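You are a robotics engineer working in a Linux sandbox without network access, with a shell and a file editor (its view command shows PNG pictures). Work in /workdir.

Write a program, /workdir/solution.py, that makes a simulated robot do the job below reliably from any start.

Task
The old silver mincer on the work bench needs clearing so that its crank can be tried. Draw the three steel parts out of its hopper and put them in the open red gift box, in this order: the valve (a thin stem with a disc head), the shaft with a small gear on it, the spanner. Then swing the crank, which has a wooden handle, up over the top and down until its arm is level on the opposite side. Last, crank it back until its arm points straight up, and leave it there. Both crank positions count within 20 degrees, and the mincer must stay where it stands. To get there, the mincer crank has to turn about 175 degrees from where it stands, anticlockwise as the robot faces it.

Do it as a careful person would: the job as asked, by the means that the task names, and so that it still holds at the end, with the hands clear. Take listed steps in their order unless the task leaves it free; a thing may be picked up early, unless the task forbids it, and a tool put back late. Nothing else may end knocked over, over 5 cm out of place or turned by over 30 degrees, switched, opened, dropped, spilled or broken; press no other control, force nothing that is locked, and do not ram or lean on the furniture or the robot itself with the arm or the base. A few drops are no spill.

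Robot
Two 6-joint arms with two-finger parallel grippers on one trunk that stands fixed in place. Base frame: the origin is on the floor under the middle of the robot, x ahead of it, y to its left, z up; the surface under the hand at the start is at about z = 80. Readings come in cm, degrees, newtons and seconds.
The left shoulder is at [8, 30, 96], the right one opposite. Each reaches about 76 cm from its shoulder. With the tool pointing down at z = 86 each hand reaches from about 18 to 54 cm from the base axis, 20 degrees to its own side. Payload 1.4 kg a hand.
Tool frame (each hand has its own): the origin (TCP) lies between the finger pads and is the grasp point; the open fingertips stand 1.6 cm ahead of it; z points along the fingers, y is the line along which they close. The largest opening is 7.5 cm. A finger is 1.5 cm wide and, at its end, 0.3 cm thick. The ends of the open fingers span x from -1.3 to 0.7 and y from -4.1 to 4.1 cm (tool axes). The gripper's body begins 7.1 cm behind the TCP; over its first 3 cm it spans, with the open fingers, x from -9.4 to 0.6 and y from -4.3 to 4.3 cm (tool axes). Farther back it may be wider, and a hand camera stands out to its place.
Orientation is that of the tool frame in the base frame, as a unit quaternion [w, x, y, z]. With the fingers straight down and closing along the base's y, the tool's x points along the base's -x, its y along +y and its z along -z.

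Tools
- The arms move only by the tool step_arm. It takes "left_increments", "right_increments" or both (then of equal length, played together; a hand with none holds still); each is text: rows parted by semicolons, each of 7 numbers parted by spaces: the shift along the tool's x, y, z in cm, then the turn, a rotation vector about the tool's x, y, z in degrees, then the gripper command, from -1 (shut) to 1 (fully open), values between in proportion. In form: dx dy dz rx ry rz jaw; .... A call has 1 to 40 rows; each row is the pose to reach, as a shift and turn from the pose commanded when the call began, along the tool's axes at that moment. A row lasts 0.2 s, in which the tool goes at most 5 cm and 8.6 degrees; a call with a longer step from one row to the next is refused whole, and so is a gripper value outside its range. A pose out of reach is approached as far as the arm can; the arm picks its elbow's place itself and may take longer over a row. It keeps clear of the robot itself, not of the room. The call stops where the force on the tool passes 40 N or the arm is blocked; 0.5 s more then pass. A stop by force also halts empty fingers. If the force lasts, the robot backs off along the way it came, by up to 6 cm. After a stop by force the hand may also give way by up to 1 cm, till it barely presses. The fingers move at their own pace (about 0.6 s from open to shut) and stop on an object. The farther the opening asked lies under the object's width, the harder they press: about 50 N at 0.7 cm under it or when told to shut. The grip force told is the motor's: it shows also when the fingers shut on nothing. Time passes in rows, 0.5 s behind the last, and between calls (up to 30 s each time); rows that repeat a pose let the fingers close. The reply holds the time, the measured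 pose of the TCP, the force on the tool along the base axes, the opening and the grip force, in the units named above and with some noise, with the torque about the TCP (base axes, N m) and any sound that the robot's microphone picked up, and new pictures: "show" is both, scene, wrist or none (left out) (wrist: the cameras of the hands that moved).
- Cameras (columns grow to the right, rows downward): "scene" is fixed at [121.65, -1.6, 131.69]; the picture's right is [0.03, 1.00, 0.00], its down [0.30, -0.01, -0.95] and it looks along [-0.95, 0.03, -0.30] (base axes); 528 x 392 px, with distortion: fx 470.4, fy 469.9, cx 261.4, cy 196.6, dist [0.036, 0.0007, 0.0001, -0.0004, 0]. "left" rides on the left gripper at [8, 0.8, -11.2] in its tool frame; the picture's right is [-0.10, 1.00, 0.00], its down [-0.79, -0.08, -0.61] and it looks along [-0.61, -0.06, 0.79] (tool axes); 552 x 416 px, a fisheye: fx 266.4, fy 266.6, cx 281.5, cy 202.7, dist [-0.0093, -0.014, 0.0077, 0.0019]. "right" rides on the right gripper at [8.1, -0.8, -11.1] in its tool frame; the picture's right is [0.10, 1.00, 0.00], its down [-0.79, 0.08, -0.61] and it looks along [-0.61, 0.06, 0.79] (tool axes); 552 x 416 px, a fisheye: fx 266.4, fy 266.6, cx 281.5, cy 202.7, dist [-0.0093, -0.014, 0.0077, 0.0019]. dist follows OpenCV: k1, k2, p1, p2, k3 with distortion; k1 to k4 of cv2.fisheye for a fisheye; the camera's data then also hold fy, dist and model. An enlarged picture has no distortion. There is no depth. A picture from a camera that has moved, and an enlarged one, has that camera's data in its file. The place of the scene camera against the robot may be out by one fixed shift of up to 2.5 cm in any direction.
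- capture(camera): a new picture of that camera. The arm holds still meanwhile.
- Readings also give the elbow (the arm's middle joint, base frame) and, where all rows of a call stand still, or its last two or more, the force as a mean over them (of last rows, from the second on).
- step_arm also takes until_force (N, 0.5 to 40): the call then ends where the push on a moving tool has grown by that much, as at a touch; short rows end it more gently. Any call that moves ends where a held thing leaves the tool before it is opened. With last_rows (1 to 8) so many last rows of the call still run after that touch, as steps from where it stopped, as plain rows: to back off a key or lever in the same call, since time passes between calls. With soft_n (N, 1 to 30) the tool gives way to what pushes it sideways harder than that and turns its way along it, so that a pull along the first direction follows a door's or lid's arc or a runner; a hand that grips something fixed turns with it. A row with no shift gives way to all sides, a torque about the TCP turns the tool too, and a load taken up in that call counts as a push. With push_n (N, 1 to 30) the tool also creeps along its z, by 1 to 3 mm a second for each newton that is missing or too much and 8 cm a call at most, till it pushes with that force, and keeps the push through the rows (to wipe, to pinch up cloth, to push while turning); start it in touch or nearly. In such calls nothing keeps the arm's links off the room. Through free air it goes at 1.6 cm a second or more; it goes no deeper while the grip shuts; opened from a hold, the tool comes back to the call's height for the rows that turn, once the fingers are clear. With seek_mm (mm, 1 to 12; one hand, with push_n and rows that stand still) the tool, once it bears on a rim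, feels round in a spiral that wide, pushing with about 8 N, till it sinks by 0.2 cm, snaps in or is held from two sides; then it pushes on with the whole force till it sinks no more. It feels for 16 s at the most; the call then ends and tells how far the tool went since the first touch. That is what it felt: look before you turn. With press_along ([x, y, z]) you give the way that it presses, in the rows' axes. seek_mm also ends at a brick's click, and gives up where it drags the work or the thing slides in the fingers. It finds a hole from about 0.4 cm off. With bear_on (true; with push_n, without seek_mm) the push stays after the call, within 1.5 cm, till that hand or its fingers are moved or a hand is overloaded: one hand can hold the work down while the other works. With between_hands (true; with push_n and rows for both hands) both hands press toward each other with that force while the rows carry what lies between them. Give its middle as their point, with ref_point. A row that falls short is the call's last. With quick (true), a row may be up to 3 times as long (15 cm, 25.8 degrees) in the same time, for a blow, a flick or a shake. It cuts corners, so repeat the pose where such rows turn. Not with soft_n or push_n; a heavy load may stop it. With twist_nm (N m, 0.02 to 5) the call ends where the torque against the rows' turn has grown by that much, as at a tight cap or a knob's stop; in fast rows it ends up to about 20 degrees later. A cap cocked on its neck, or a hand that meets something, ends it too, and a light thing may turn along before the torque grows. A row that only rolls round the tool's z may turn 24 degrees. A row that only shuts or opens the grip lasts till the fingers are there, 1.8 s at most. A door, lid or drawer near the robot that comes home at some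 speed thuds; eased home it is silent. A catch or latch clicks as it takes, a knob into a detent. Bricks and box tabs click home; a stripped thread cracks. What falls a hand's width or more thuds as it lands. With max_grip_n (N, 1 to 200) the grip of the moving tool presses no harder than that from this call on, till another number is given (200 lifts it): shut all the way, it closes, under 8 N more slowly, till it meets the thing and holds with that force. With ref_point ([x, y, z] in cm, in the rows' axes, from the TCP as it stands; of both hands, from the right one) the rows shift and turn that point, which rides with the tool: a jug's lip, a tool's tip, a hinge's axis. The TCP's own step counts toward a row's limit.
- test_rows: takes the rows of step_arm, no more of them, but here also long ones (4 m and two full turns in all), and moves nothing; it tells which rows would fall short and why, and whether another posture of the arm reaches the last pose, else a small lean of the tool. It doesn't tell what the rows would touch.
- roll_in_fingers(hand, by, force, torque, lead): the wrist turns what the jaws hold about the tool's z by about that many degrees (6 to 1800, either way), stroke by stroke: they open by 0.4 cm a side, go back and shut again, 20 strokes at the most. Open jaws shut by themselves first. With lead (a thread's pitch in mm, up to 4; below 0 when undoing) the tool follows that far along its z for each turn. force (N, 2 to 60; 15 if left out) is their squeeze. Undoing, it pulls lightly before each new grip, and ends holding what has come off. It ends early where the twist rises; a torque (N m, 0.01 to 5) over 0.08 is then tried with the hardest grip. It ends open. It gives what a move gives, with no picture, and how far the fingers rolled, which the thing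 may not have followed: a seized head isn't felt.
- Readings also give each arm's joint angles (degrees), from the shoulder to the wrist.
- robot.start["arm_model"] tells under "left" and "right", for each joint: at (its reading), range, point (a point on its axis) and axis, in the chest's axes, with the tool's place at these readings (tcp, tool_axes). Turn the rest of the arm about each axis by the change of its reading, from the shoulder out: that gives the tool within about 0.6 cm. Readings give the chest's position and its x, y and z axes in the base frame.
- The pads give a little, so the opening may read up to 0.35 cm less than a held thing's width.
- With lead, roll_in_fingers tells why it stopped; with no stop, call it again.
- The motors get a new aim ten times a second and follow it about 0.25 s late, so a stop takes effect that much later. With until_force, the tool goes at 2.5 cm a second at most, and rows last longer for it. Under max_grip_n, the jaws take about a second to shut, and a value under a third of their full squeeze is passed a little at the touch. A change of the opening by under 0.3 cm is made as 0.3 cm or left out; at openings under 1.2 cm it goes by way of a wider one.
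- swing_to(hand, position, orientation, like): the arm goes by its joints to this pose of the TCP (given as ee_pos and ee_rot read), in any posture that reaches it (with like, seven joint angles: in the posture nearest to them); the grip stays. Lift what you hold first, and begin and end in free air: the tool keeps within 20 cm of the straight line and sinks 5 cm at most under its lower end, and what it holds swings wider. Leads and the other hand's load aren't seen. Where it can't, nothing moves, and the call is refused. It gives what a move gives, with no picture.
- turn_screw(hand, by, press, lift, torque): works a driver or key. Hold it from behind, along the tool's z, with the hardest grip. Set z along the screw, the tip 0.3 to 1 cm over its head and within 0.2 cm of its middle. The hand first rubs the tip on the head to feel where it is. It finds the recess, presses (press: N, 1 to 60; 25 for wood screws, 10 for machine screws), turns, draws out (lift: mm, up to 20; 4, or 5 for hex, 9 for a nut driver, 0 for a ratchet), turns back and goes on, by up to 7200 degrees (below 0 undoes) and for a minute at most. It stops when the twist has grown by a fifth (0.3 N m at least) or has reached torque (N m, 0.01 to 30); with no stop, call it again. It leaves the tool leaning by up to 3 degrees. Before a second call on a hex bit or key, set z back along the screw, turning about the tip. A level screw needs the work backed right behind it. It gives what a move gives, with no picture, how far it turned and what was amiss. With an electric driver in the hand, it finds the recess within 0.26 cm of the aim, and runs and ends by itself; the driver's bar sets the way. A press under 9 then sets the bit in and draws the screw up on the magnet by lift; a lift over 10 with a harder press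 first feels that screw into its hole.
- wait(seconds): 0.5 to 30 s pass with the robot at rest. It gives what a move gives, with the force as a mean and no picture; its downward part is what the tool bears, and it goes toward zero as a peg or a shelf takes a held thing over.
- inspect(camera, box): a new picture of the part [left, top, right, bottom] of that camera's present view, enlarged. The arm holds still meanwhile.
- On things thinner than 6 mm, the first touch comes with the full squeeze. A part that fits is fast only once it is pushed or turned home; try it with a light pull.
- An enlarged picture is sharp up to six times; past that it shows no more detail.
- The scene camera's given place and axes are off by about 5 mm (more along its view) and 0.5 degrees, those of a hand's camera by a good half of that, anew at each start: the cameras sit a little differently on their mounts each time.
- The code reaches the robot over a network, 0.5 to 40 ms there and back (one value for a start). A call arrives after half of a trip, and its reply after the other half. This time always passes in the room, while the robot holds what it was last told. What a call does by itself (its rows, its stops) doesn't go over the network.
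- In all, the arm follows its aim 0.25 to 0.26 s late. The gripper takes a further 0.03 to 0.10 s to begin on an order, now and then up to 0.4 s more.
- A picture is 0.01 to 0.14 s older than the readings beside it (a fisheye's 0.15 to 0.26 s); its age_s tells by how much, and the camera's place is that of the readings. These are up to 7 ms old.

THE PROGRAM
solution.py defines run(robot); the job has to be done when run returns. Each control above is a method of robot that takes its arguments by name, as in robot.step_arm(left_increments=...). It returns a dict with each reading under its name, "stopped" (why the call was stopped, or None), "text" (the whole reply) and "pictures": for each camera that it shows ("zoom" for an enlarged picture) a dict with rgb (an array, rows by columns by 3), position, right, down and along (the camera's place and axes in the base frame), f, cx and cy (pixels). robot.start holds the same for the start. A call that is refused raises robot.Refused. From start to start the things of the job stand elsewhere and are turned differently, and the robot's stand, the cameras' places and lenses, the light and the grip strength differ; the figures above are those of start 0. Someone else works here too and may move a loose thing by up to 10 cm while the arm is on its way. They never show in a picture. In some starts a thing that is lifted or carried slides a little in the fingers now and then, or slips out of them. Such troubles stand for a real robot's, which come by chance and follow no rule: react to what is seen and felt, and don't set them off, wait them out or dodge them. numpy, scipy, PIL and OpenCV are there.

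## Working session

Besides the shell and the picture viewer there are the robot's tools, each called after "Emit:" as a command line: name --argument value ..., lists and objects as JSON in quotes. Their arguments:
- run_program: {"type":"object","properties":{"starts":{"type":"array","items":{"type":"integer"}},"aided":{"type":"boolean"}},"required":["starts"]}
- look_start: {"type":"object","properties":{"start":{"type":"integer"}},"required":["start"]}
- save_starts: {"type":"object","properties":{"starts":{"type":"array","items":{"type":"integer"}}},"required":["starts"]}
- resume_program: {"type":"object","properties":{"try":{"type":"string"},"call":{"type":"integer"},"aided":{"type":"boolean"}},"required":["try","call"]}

Start 0 reads:
clock: 0.0
left_ee_pos: [39.63, 30.34, 88.61]
left_ee_rot: [-0.001, -0.001, 1.0, 0.003]
left_wrist_force: [0.6, -0.2, 0.6]
left_torque: [0.03, 0.04, -0.01]
left_width: 7.52
left_grasp_force: 0.0
left_joint angles: [-0.3, 26.6, 0.0, 93.3, 60.2, 90.4, -0.3]
left_elbow: [19.81, 30.1, 119.6]
right_ee_pos: [39.75, -30.27, 88.44]
right_ee_rot: [0.001, 0.0, 1.0, -0.004]
right_wrist_force: [0.3, -0.8, 0.7]
right_torque: [0.0, -0.01, 0.03]
right_width: 7.52
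right_grasp_force: 0.1
right_joint angles: [-0.2, 26.7, 0.0, 93.4, 59.8, 90.4, -0.3]
right_elbow: [19.9, -30.0, 119.61]
chest position: [-0.01, 0.0, 95.99]
chest axes: [[1.0, 0.0, 0.0], [0.0, 1.0, 0.0], [0.0, 0.0, 1.0]]
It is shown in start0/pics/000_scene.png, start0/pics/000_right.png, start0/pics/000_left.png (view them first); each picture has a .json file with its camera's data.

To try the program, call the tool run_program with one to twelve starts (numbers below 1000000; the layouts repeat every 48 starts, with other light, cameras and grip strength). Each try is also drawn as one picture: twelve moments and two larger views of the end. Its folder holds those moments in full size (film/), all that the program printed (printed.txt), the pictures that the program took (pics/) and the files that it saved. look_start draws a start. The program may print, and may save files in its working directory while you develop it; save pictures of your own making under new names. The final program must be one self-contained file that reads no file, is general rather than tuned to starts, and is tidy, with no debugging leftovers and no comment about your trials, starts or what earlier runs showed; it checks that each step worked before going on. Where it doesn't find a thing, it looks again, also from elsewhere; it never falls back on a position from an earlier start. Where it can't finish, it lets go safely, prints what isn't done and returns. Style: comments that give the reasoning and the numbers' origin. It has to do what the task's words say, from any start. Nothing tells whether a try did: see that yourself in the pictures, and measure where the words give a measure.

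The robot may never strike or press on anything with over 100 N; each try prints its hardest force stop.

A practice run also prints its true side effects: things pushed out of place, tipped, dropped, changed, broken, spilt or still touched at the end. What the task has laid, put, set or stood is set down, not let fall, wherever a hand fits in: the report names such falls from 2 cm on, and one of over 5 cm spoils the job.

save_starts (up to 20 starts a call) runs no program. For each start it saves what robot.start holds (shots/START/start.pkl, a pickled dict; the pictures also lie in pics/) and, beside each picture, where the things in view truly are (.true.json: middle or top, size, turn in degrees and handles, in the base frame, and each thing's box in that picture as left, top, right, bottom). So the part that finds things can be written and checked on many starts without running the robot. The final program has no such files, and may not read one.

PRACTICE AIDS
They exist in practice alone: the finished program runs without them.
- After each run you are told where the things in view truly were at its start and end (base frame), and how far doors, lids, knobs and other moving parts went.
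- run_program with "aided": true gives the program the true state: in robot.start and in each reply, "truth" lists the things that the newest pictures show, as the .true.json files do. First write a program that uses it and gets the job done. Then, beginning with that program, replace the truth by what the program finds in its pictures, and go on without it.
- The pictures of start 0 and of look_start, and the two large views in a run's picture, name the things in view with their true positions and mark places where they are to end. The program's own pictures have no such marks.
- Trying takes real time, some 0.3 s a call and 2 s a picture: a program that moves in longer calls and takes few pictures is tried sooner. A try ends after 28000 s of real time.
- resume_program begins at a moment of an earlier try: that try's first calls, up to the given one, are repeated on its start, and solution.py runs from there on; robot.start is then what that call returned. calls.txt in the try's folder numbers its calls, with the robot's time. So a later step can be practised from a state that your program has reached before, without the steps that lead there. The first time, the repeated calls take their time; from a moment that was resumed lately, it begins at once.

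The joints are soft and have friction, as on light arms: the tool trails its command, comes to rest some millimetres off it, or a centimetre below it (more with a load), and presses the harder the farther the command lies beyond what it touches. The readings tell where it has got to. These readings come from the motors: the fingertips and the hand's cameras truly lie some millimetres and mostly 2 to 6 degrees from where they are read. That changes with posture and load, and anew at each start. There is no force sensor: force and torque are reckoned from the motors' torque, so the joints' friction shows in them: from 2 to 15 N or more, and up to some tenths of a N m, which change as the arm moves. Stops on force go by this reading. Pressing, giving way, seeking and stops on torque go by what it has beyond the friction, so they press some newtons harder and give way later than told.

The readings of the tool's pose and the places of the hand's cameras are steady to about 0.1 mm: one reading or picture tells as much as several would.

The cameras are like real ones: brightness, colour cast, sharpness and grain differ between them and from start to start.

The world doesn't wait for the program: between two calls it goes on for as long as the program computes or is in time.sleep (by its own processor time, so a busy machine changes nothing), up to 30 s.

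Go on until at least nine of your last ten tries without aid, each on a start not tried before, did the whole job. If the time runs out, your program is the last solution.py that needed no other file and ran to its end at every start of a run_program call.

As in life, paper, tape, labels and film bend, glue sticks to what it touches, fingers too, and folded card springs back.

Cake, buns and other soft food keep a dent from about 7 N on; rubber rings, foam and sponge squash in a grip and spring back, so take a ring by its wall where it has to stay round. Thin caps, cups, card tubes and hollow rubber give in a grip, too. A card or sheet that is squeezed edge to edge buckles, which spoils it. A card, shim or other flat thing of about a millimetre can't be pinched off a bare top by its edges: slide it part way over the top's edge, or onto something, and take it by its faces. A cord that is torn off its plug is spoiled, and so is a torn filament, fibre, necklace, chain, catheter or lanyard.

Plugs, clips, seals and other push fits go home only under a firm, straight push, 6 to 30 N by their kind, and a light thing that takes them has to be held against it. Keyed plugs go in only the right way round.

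```bash
cd /workdir; ls -laR . | head -50; cat start0/pics/*.json; nproc; free -g; python3 -V
```

```text
.:
total 16
drwxr-xr-x  4 agent agent 4096 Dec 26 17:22 .
drwxr-xr-x 22 root  root  4096 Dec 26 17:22 ..
drwxr-xr-x  2 agent agent 4096 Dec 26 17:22 pics
drwxr-xr-x  3 agent agent 4096 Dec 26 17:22 start0

./pics:
total 8
drwxr-xr-x 2 agent agent 4096 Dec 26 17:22 .
drwxr-xr-x 4 agent agent 4096 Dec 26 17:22 ..

./start0:
total 12
drwxr-xr-x 3 agent agent 4096 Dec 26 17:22 .
drwxr-xr-x 4 agent agent 4096 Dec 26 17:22 ..
drwxr-xr-x 2 agent agent 4096 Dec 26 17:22 pics

./start0/pics:
total 944
drwxr-xr-x 2 agent agent   4096 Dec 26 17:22 .
drwxr-xr-x 3 agent agent   4096 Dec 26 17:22 ..
-rw-r--r-- 1 agent agent    271 Jan  1  1970 000_left.json
-rw-r--r-- 1 agent agent 334504 Jan  1  1970 000_left.png
-rw-r--r-- 1 agent agent    273 Jan  1  1970 000_right.json
-rw-r--r-- 1 agent agent 292646 Jan  1  1970 000_right.png
-rw-r--r-- 1 agent agent    272 Jan  1  1970 000_scene.json
-rw-r--r-- 1 agent agent 313042 Jan  1  1970 000_scene.png
{"position": [31.68, 31.05, 99.78], "right": [0.0976, 0.9952, 0.0062], "down": [0.7876, -0.081, 0.6109], "along": [0.6085, -0.0548, -0.7917], "f": 266.4, "cx": 281.5, "cy": 202.7, "fy": 266.6, "dist": [-0.0093, -0.014, 0.0077, 0.0019], "model": "fisheye", "age_s": 0.206}{"position": [31.74, -30.93, 99.47], "right": [-0.0971, 0.9952, -0.0085], "down": [0.7854, 0.0818, 0.6136], "along": [0.6113, 0.0529, -0.7896], "f": 266.4, "cx": 281.5, "cy": 202.7, "fy": 266.6, "dist": [-0.0093, -0.014, 0.0077, 0.0019], "model": "fisheye", "age_s": 0.248}{"position": [121.65, -1.6, 131.69], "right": [0.0277, 0.9996, 0.0], "down": [0.2992, -0.0083, -0.9542], "along": [-0.9538, 0.0264, -0.2993], "f": 470.4, "cx": 261.4, "cy": 196.6, "fy": 469.9, "dist": [0.036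, 0.0007, 0.0001, -0.0004, 0], "model": "radial", "age_s": 0.066}2
               total        used        free      shared  buff/cache   available
Mem:               3           0           3           0           0           3
Swap:              0           0           0
Python 3.13.15
```

View /workdir/start0/pics/000_scene.png

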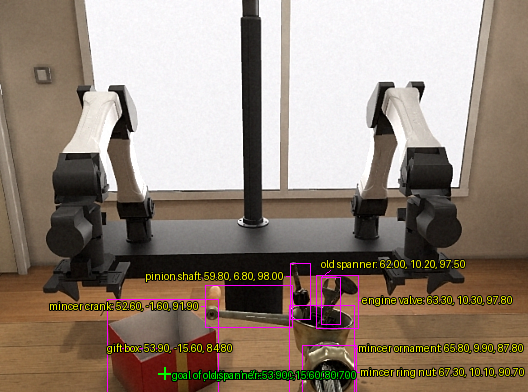

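View /workdir/start0/pics/000_right.png

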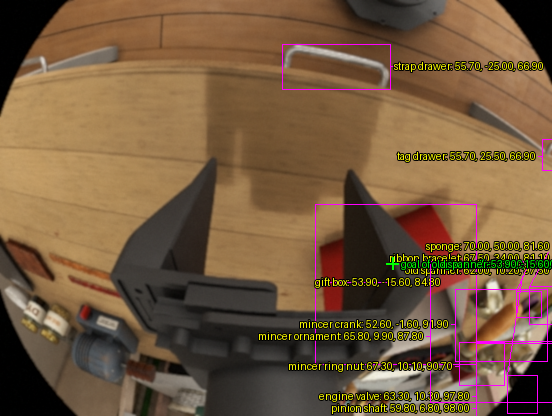

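View /workdir/start0/pics/000_left.png

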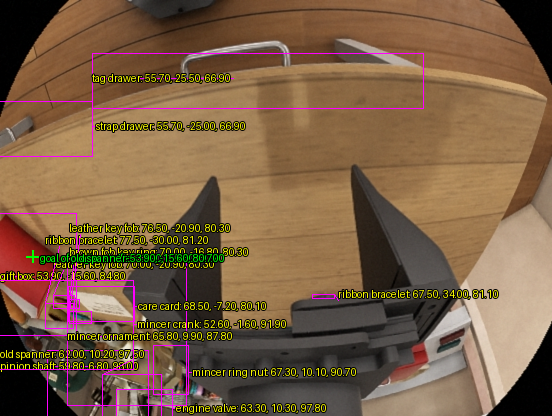

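Emit:
save_starts --starts '[0,1,2,3,4,5,6,7,8,9,10,11,12,13,14,15,16,17,18,19]'

```text
shots/0: start.pkl, pics/000_scene.true.json, pics/000_right.true.json, pics/000_left.true.json
shots/1: start.pkl, pics/000_scene.true.json, pics/000_right.true.json, pics/000_left.true.json
shots/2: start.pkl, pics/000_scene.true.json, pics/000_right.true.json, pics/000_left.true.json
shots/3: start.pkl, pics/000_scene.true.json, pics/000_right.true.json, pics/000_left.true.json
shots/4: start.pkl, pics/000_scene.true.json, pics/000_right.true.json, pics/000_left.true.json
shots/5: start.pkl, pics/000_scene.true.json, pics/000_right.true.json, pics/000_left.true.json
shots/6: start.pkl, pics/000_scene.true.json, pics/000_right.true.json, pics/000_left.true.json
shots/7: start.pkl, pics/000_scene.true.json, pics/000_right.true.json, pics/000_left.true.json
shots/8: start.pkl, pics/000_scene.true.json, pics/000_right.true.json, pics/000_left.true.json
shots/9: start.pkl, pics/000_scene.true.json, pics/000_right.true.json, pics/000_left.true.json
shots/10: start.pkl, pics/000_scene.true.json, pics/000_right.true.json, pics/000_left.true.json
shots/11: start.pkl, pics/000_scene.true.json, pics/000_right.true.json, pics/000_left.true.json
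shots/12: start.pkl, pics/000_scene.true.json, pics/000_right.true.json, pics/000_left.true.json
shots/13: start.pkl, pics/000_scene.true.json, pics/000_right.true.json, pics/000_left.true.json
shots/14: start.pkl, pics/000_scene.true.json, pics/000_right.true.json, pics/000_left.true.json
shots/15: start.pkl, pics/000_scene.true.json, pics/000_right.true.json, pics/000_left.true.json
shots/16: start.pkl, pics/000_scene.true.json, pics/000_right.true.json, pics/000_left.true.json
shots/17: start.pkl, pics/000_scene.true.json, pics/000_right.true.json, pics/000_left.true.json
shots/18: start.pkl, pics/000_scene.true.json, pics/000_right.true.json, pics/000_left.true.json
shots/19: start.pkl, pics/000_scene.true.json, pics/000_right.true.json, pics/000_left.true.json
```

Emit:
look_start --start 1

```text
clock: 0.0
left_ee_pos: [39.72, 30.0, 88.56]
left_ee_rot: [0.001, 0.0, 1.0, -0.004]
left_wrist_force: [0.8, 0.6, 0.1]
left_torque: [-0.03, 0.03, 0.0]
left_width: 7.49
left_grasp_force: 0.0
left_joint angles: [-0.2, 26.6, 0.0, 93.2, 60.1, 89.5, -0.2]
left_elbow: [19.8, 30.01, 119.6]
right_ee_pos: [39.84, -30.0, 88.45]
right_ee_rot: [0.003, -0.004, 1.0, -0.003]
right_wrist_force: [0.2, -0.1, 0.0]
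right_torque: [0.0, 0.03, 0.01]
right_width: 7.49
right_grasp_force: 0.0
right_joint angles: [0.2, 26.8, 0.0, 93.2, 59.7, 90.3, -0.3]
right_elbow: [19.9, -29.99, 119.6]
chest position: [-0.02, 0.02, 96.0]
chest axes: [[1.0, 0.0, 0.0], [0.0, 1.0, 0.0], [0.0, 0.0, 1.0]]
pictures: runs/002_start1/pics/000_scene.png, runs/002_start1/pics/000_right.png, runs/002_start1/pics/000_left.png
```

```bash
cd /workdir; ls shots/0 shots/0/pics; cat shots/0/pics/000_scene.true.json; echo; cat shots/0/pics/000_right.true.json; echo; python3 -c "
import pickle
s=pickle.load(open('shots/0/start.pkl','rb'))
for k,v in s.items():
    if k!='pictures': print(k,':',v)
for k,v in s['pictures'].items(): print(k,{a:(b if a!='rgb' else b.shape) for a,b in v.items()})
"; pip list 2>/dev/null
```

```text
shots/0:
pics
start.pkl

shots/0/pics:
000_left.json
000_left.png
000_left.true.json
000_right.json
000_right.png
000_right.true.json
000_scene.json
000_scene.png
000_scene.true.json
{"time_s": 0.0, "things": [{"name": "engine valve", "centre": [63.3, 10.3, 97.8], "size": [3.5, 3.5, 10.8], "yaw": 65.0, "tilt": 27, "foot_top_z": [92.2, 103.4], "box": [316, 275, 358, 328]}, {"name": "gift box", "centre": [53.9, -15.6, 84.8], "size": [13.1, 13.1, 9.7], "yaw": -53.0, "tilt": 0, "foot_top_z": [80.0, 89.7], "box": [107, 299, 218, 395]}, {"name": "pinion shaft", "centre": [59.8, 6.8, 98.0], "size": [2.3, 2.3, 11.3], "yaw": 65.0, "tilt": 15, "foot_top_z": [92.2, 103.7], "box": [290, 263, 310, 319]}, {"name": "old spanner", "centre": [62.0, 10.2, 97.5], "size": [2.4, 0.4, 9.8], "yaw": 65.0, "tilt": 9, "foot_top_z": [92.4, 102.5], "box": [321, 277, 340, 324]}, {"name": "mincer crank", "centre": [52.6, -1.6, 91.9], "handles": [[49.9, -7.1, 92.4]], "moves": "turns", "axis": [-1.0, 0.0, 0.0], "pivot": [55.2,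 10.1, 90.7], "now": -56.8, "shut_open": [0.0, 360.0], "box": [205, 285, 292, 327]}, {"name": "strap drawer", "centre": [55.7, -25.0, 66.9], "handles": [[34.2, -25.0, 68.0]], "moves": "slides", "axis": [-1.0, 0.0, 0.0], "now": 0.0, "shut_open": [0.0, 32.0]}, {"name": "tag drawer", "centre": [55.7, 25.5, 66.9], "handles": [[34.2, 25.5, 68.0]], "moves": "slides", "axis": [-1.0, 0.0, 0.0], "now": 0.0, "shut_open": [0.0, 32.0]}, {"name": "ribbon bracelet", "centre": [67.5, 34.0, 81.1], "size": [6.2, 6.2, 2.2], "yaw": -90.0, "tilt": 0, "foot_top_z": [80.0, 82.2]}, {"name": "mincer ornament", "centre": [65.8, 9.9, 87.8], "size": [10.0, 19.8, 15.7], "yaw": 90.0, "tilt": 0, "foot_top_z": [80.0, 95.7], "box": [289, 305, 354, 395]}, {"name": "leather key fob", "centre": [70.0, -20.9, 80.3], "size": [6.1, 2.4, 0.6], "yaw": -90.0, "tilt": 0, "foot_top_z": [80.0, 80.6]}, {"name": "brown fob key ring", "centre": [70.0, -16.8, 80.3], "moves": "turns", "axis": [1.0, 0.0, 0.0], "pivot": [70.0, -17.9, 80.3], "now": -0.1, "shut_open": [-120.0, 120.0]}, {"name": "mincer ring nut", "centre": [67.3, 10.1, 90.7], "moves": "turns", "axis": [1.0, 0.0, 0.0], "pivot": [68.0, 10.1, 90.7], "now": 0.0, "shut_open": [0.0, 120.0], "box": [302, 345, 356, 395]}, {"name": "sponge", "centre": [70.0, 50.0, 81.6], "corners": [[74.5, 47.0, 82.9], [74.5, 53.0, 80.3], [65.5, 53.0, 80.3], [65.5, 47.0, 80.3]], "top_z": 83.2}, {"name": "care card", "centre": [68.5, -7.2, 80.1], "size": [12.7, 7.6, 0.2], "yaw": -90.0, "tilt": 0, "foot_top_z": [80.0, 80.2]}, {"name": "ribbon bracelet", "centre": [77.5, -30.0, 81.2], "size": [6.5, 6.5, 2.5], "yaw": -90.0, "tilt": 0, "foot_top_z": [80.0, 82.5]}, {"name": "leather key fob", "centre": [76.5, -20.9, 80.3], "size": [6.1, 2.4, 0.6], "yaw": -90.0, "tilt": 0, "foot_top_z": [80.0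, 80.6]}]}
{"time_s": 0.0, "things": [{"name": "engine valve", "centre": [63.3, 10.3, 97.8], "size": [3.5, 3.5, 10.8], "yaw": 65.0, "tilt": 27, "foot_top_z": [92.2, 103.4], "box": [476, 343, 554, 433]}, {"name": "gift box", "centre": [53.9, -15.6, 84.8], "size": [13.1, 13.1, 9.7], "yaw": -53.0, "tilt": 0, "foot_top_z": [80.0, 89.7], "box": [315, 204, 476, 364]}, {"name": "pinion shaft", "centre": [59.8, 6.8, 98.0], "size": [2.3, 2.3, 11.3], "yaw": 65.0, "tilt": 15, "foot_top_z": [92.2, 103.7], "box": [476, 341, 554, 438]}, {"name": "old spanner", "centre": [62.0, 10.2, 97.5], "size": [2.4, 0.4, 9.8], "yaw": 65.0, "tilt": 9, "foot_top_z": [92.4, 102.5], "box": [507, 375, 537, 413]}, {"name": "mincer crank", "centre": [52.6, -1.6, 91.9], "handles": [[49.9, -7.1, 92.4]], "moves": "turns", "axis": [-1.0, 0.0, 0.0], "pivot": [55.2, 10.1, 90.7], "now": -56.8, "shut_open": [0.0, 360.0], "box": [455, 289, 547, 361]}, {"name": "strap drawer", "centre": [55.7, -25.0, 66.9], "handles": [[34.2, -25.0, 68.0]], "moves": "slides", "axis": [-1.0, 0.0, 0.0], "now": 0.0, "shut_open": [0.0, 32.0], "box": [282, 44, 390, 89]}, {"name": "tag drawer", "centre": [55.7, 25.5, 66.9], "handles": [[34.2, 25.5, 68.0]], "moves": "slides", "axis": [-1.0, 0.0, 0.0], "now": 0.0, "shut_open": [0.0, 32.0], "box": [542, 139, 575, 170]}, {"name": "ribbon bracelet", "centre": [67.5, 34.0, 81.1], "size": [6.2, 6.2, 2.2], "yaw": -90.0, "tilt": 0, "foot_top_z": [80.0, 82.2], "box": [516, 291, 541, 317]}, {"name": "mincer ornament", "centre": [65.8, 9.9, 87.8], "size": [10.0, 19.8, 15.7], "yaw": 90.0, "tilt": 0, "foot_top_z": [80.0, 95.7], "box": [430, 261, 555, 402]}, {"name": "leather key fob", "centre": [70.0, -20.9, 80.3], "size": [6.1, 2.4, 0.6], "yaw": -90.0, "tilt": 0, "foot_top_z": [80.0, 80.6]}, {"name":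 "brown fob key ring", "centre": [70.0, -16.8, 80.3], "moves": "turns", "axis": [1.0, 0.0, 0.0], "pivot": [70.0, -17.9, 80.3], "now": -0.1, "shut_open": [-120.0, 120.0]}, {"name": "mincer ring nut", "centre": [67.3, 10.1, 90.7], "moves": "turns", "axis": [1.0, 0.0, 0.0], "pivot": [68.0, 10.1, 90.7], "now": 0.0, "shut_open": [0.0, 120.0], "box": [459, 342, 504, 385]}, {"name": "sponge", "centre": [70.0, 50.0, 81.6], "corners": [[74.5, 47.0, 82.9], [74.5, 53.0, 80.3], [65.5, 53.0, 80.3], [65.5, 47.0, 80.3]], "top_z": 83.2, "box": [529, 286, 567, 324]}, {"name": "care card", "centre": [68.5, -7.2, 80.1], "size": [12.7, 7.6, 0.2], "yaw": -90.0, "tilt": 0, "foot_top_z": [80.0, 80.2]}, {"name": "ribbon bracelet", "centre": [77.5, -30.0, 81.2], "size": [6.5, 6.5, 2.5], "yaw": -90.0, "tilt": 0, "foot_top_z": [80.0, 82.5]}, {"name": "leather key fob", "centre": [76.5, -20.9, 80.3], "size": [6.1, 2.4, 0.6], "yaw": -90.0, "tilt": 0, "foot_top_z": [80.0, 80.6]}]}
stopped : None
text : clock: 0.0
left_ee_pos: [39.63, 30.34, 88.61]
left_ee_rot: [-0.001, -0.001, 1.0, 0.003]
left_wrist_force: [0.6, -0.2, 0.6]
left_torque: [0.03, 0.04, -0.01]
left_width: 7.52
left_grasp_force: 0.0
left_joint angles: [-0.3, 26.6, 0.0, 93.3, 60.2, 90.4, -0.3]
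left_elbow: [19.81, 30.1, 119.6]
right_ee_pos: [39.75, -30.27, 88.44]
right_ee_rot: [0.001, 0.0, 1.0, -0.004]
right_wrist_force: [0.3, -0.8, 0.7]
right_torque: [0.0, -0.01, 0.03]
right_width: 7.52
right_grasp_force: 0.1
right_joint angles: [-0.2, 26.7, 0.0, 93.4, 59.8, 90.4, -0.3]
right_elbow: [19.9, -30.0, 119.61]
chest position: [-0.01, 0.0, 95.99]
chest axes: [[1.0, 0.0, 0.0], [0.0, 1.0, 0.0], [0.0, 0.0, 1.0]]
clock : 0.0
left_ee_pos : [39.63, 30.34, 88.61]
left_ee_rot : [-0.001, -0.001, 1.0, 0.003]
left_wrist_force : [0.6, -0.2, 0.6]
left_torque : [0.03, 0.04, -0.01]
left_width : 7.52
left_grasp_force : 0.0
left_joint angles : [-0.3, 26.6, 0.0, 93.3, 60.2, 90.4, -0.3]
left_elbow : [19.81, 30.1, 119.6]
right_ee_pos : [39.75, -30.27, 88.44]
right_ee_rot : [0.001, 0.0, 1.0, -0.004]
right_wrist_force : [0.3, -0.8, 0.7]
right_torque : [0.0, -0.01, 0.03]
right_width : 7.52
right_grasp_force : 0.1
right_joint angles : [-0.2, 26.7, 0.0, 93.4, 59.8, 90.4, -0.3]
right_elbow : [19.9, -30.0, 119.61]
chest position : [-0.01, 0.0, 95.99]
chest axes : [[1.0, 0.0, 0.0], [0.0, 1.0, 0.0], [0.0, 0.0, 1.0]]
arm_model : {'left': {'at': [-0.32, 26.58, 0.0, 93.27, 60.22, 90.4, -0.25], 'range': [[-148.0, 173.0], [-88.0, 118.0], [0.0, 0.0], [2.0, 175.0], [-88.0, 88.0], [2.0, 178.0], [-118.0, 118.0]], 'point': [[6.0, 30.0, -4.09], [8.0, 30.01, 0.0], [8.0, 30.01, 0.0], [19.81, 30.07, 23.61], [44.05, 30.21, 16.62], [47.99, 30.23, 9.22], [44.03, 30.23, 5.69]], 'axis': [[0.0, 0.0, -1.0], [-0.0055, 1.0, 0.0], [0.0, 0.0, 0.0], [-0.0055, 1.0, 0.0], [-0.0055, 1.0, 0.0], [1.0, 0.0055, -0.0012], [0.0013, -0.0069, 1.0]], 'slides': [False, False, False, False, False, False, False], 'tcp': [39.62, 30.32, -7.4], 'tool_axes': [[-1.0, -0.0011, 0.0012], [-0.0011, 1.0, 0.0069], [-0.0013, 0.0069, -1.0]]}, 'right':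 {'at': [-0.22, 26.74, 0.0, 93.36, 59.75, 90.42, -0.25], 'range': [[-148.0, 173.0], [-88.0, 118.0], [0.0, 0.0], [2.0, 175.0], [-88.0, 88.0], [2.0, 178.0], [-118.0, 118.0]], 'point': [[6.0, -30.0, -4.09], [8.0, -30.01, 0.0], [8.0, -30.01, 0.0], [19.88, -30.05, 23.58], [44.08, -30.14, 16.48], [48.05, -30.16, 9.09], [44.11, -30.17, 5.55]], 'axis': [[0.0, 0.0, 1.0], [0.0038, 1.0, 0.0], [0.0, 0.0, 0.0], [0.0038, 1.0, 0.0], [0.0038, 1.0, 0.0], [-1.0, 0.0038, -0.0026], [0.0026, -0.0074, -1.0]], 'slides': [False, False, False, False, False, False, False], 'tcp': [39.75, -30.27, -7.56], 'tool_axes': [[-1.0, -0.0007, -0.0026], [-0.0006, 1.0, -0.0074], [0.0026, -0.0074, -1.0]]}}
scene {'position': array([121.65,  -1.6 , 131.69]), 'right': array([0.0277, 0.9996, 0.    ]), 'down': array([ 0.2992, -0.0083, -0.9542]), 'along': array([-0.9538,  0.0264, -0.2993]), 'f': 470.4, 'cx': 261.4, 'cy': 196.6, 'fy': 469.9, 'dist': array([ 0.036 ,  0.0007,  0.0001, -0.0004,  0.    ]), 'model': 'radial', 'age_s': 0.066, 'rgb': (392, 528, 3)}
right {'position': array([ 31.74, -30.93,  99.47]), 'right': array([-0.0971,  0.9952, -0.0085]), 'down': array([0.7854, 0.0818, 0.6136]), 'along': array([ 0.6113,  0.0529, -0.7896]), 'f': 266.4, 'cx': 281.5, 'cy': 202.7, 'fy': 266.6, 'dist': array([-0.0093, -0.014 ,  0.0077,  0.0019]), 'model': 'fisheye', 'age_s': 0.248, 'rgb': (416, 552, 3)}
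left {'position': array([31.68, 31.05, 99.78]), 'right': array([0.0976, 0.9952, 0.0062]), 'down': array([ 0.7876, -0.081 ,  0.6109]), 'along': array([ 0.6085, -0.0548, -0.7917]), 'f': 266.4, 'cx': 281.5, 'cy': 202.7, 'fy': 266.6, 'dist': array([-0.0093, -0.014 ,  0.0077,  0.0019]), 'model': 'fisheye', 'age_s': 0.206, 'rgb': (416, 552, 3)}
```

Emit:
save_starts --starts '[20,21,22,23,24,25,26,27,28,29,30,31,32,33,34,35,36,37,38,39]'

```text
shots/20: start.pkl, pics/000_scene.true.json, pics/000_right.true.json, pics/000_left.true.json
shots/21: start.pkl, pics/000_scene.true.json, pics/000_right.true.json, pics/000_left.true.json
shots/22: start.pkl, pics/000_scene.true.json, pics/000_right.true.json, pics/000_left.true.json
shots/23: start.pkl, pics/000_scene.true.json, pics/000_right.true.json, pics/000_left.true.json
shots/24: start.pkl, pics/000_scene.true.json, pics/000_right.true.json, pics/000_left.true.json
shots/25: start.pkl, pics/000_scene.true.json, pics/000_right.true.json, pics/000_left.true.json
shots/26: start.pkl, pics/000_scene.true.json, pics/000_right.true.json, pics/000_left.true.json
shots/27: start.pkl, pics/000_scene.true.json, pics/000_right.true.json, pics/000_left.true.json
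shots/28: start.pkl, pics/000_scene.true.json, pics/000_right.true.json, pics/000_left.true.json
shots/29: start.pkl, pics/000_scene.true.json, pics/000_right.true.json, pics/000_left.true.json
shots/30: start.pkl, pics/000_scene.true.json, pics/000_right.true.json, pics/000_left.true.json
shots/31: start.pkl, pics/000_scene.true.json, pics/000_right.true.json, pics/000_left.true.json
shots/32: start.pkl, pics/000_scene.true.json, pics/000_right.true.json, pics/000_left.true.json
shots/33: start.pkl, pics/000_scene.true.json, pics/000_right.true.json, pics/000_left.true.json
shots/34: start.pkl, pics/000_scene.true.json, pics/000_right.true.json, pics/000_left.true.json
shots/35: start.pkl, pics/000_scene.true.json, pics/000_right.true.json, pics/000_left.true.json
shots/36: start.pkl, pics/000_scene.true.json, pics/000_right.true.json, pics/000_left.true.json
shots/37: start.pkl, pics/000_scene.true.json, pics/000_right.true.json, pics/000_left.true.json
shots/38: start.pkl, pics/000_scene.true.json, pics/000_right.true.json, pics/000_left.true.json
shots/39: start.pkl, pics/000_scene.true.json, pics/000_right.true.json, pics/000_left.true.json
```

Emit:
save_starts --starts '[40,41,42,43,44,45,46,47]'

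```text
shots/40: start.pkl, pics/000_scene.true.json, pics/000_right.true.json, pics/000_left.true.json
shots/41: start.pkl, pics/000_scene.true.json, pics/000_right.true.json, pics/000_left.true.json
shots/42: start.pkl, pics/000_scene.true.json, pics/000_right.true.json, pics/000_left.true.json
shots/43: start.pkl, pics/000_scene.true.json, pics/000_right.true.json, pics/000_left.true.json
shots/44: start.pkl, pics/000_scene.true.json, pics/000_right.true.json, pics/000_left.true.json
shots/45: start.pkl, pics/000_scene.true.json, pics/000_right.true.json, pics/000_left.true.json
shots/46: start.pkl, pics/000_scene.true.json, pics/000_right.true.json, pics/000_left.true.json
shots/47: start.pkl, pics/000_scene.true.json, pics/000_right.true.json, pics/000_left.true.json
```

```bash
cd /workdir; mkdir -p dev; python3 -c "
import pickle,numpy as np,cv2
for k in range(3):
    ims=[]
    for i in range(k*16,k*16+16):
        s=pickle.load(open(f'shots/{i}/start.pkl','rb'))
        im=s['pictures']['scene']['rgb'].copy()
        cv2.putText(im,str(i),(5,25),0,0.9,(255,0,0),2)
        ims.append(im)
    m=np.vstack([np.hstack(ims[r*4:r*4+4]) for r in range(4)])
    cv2.imwrite(f'dev/scenes{k}.png',m[...,::-1])
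"
```

```text
(no output)
```

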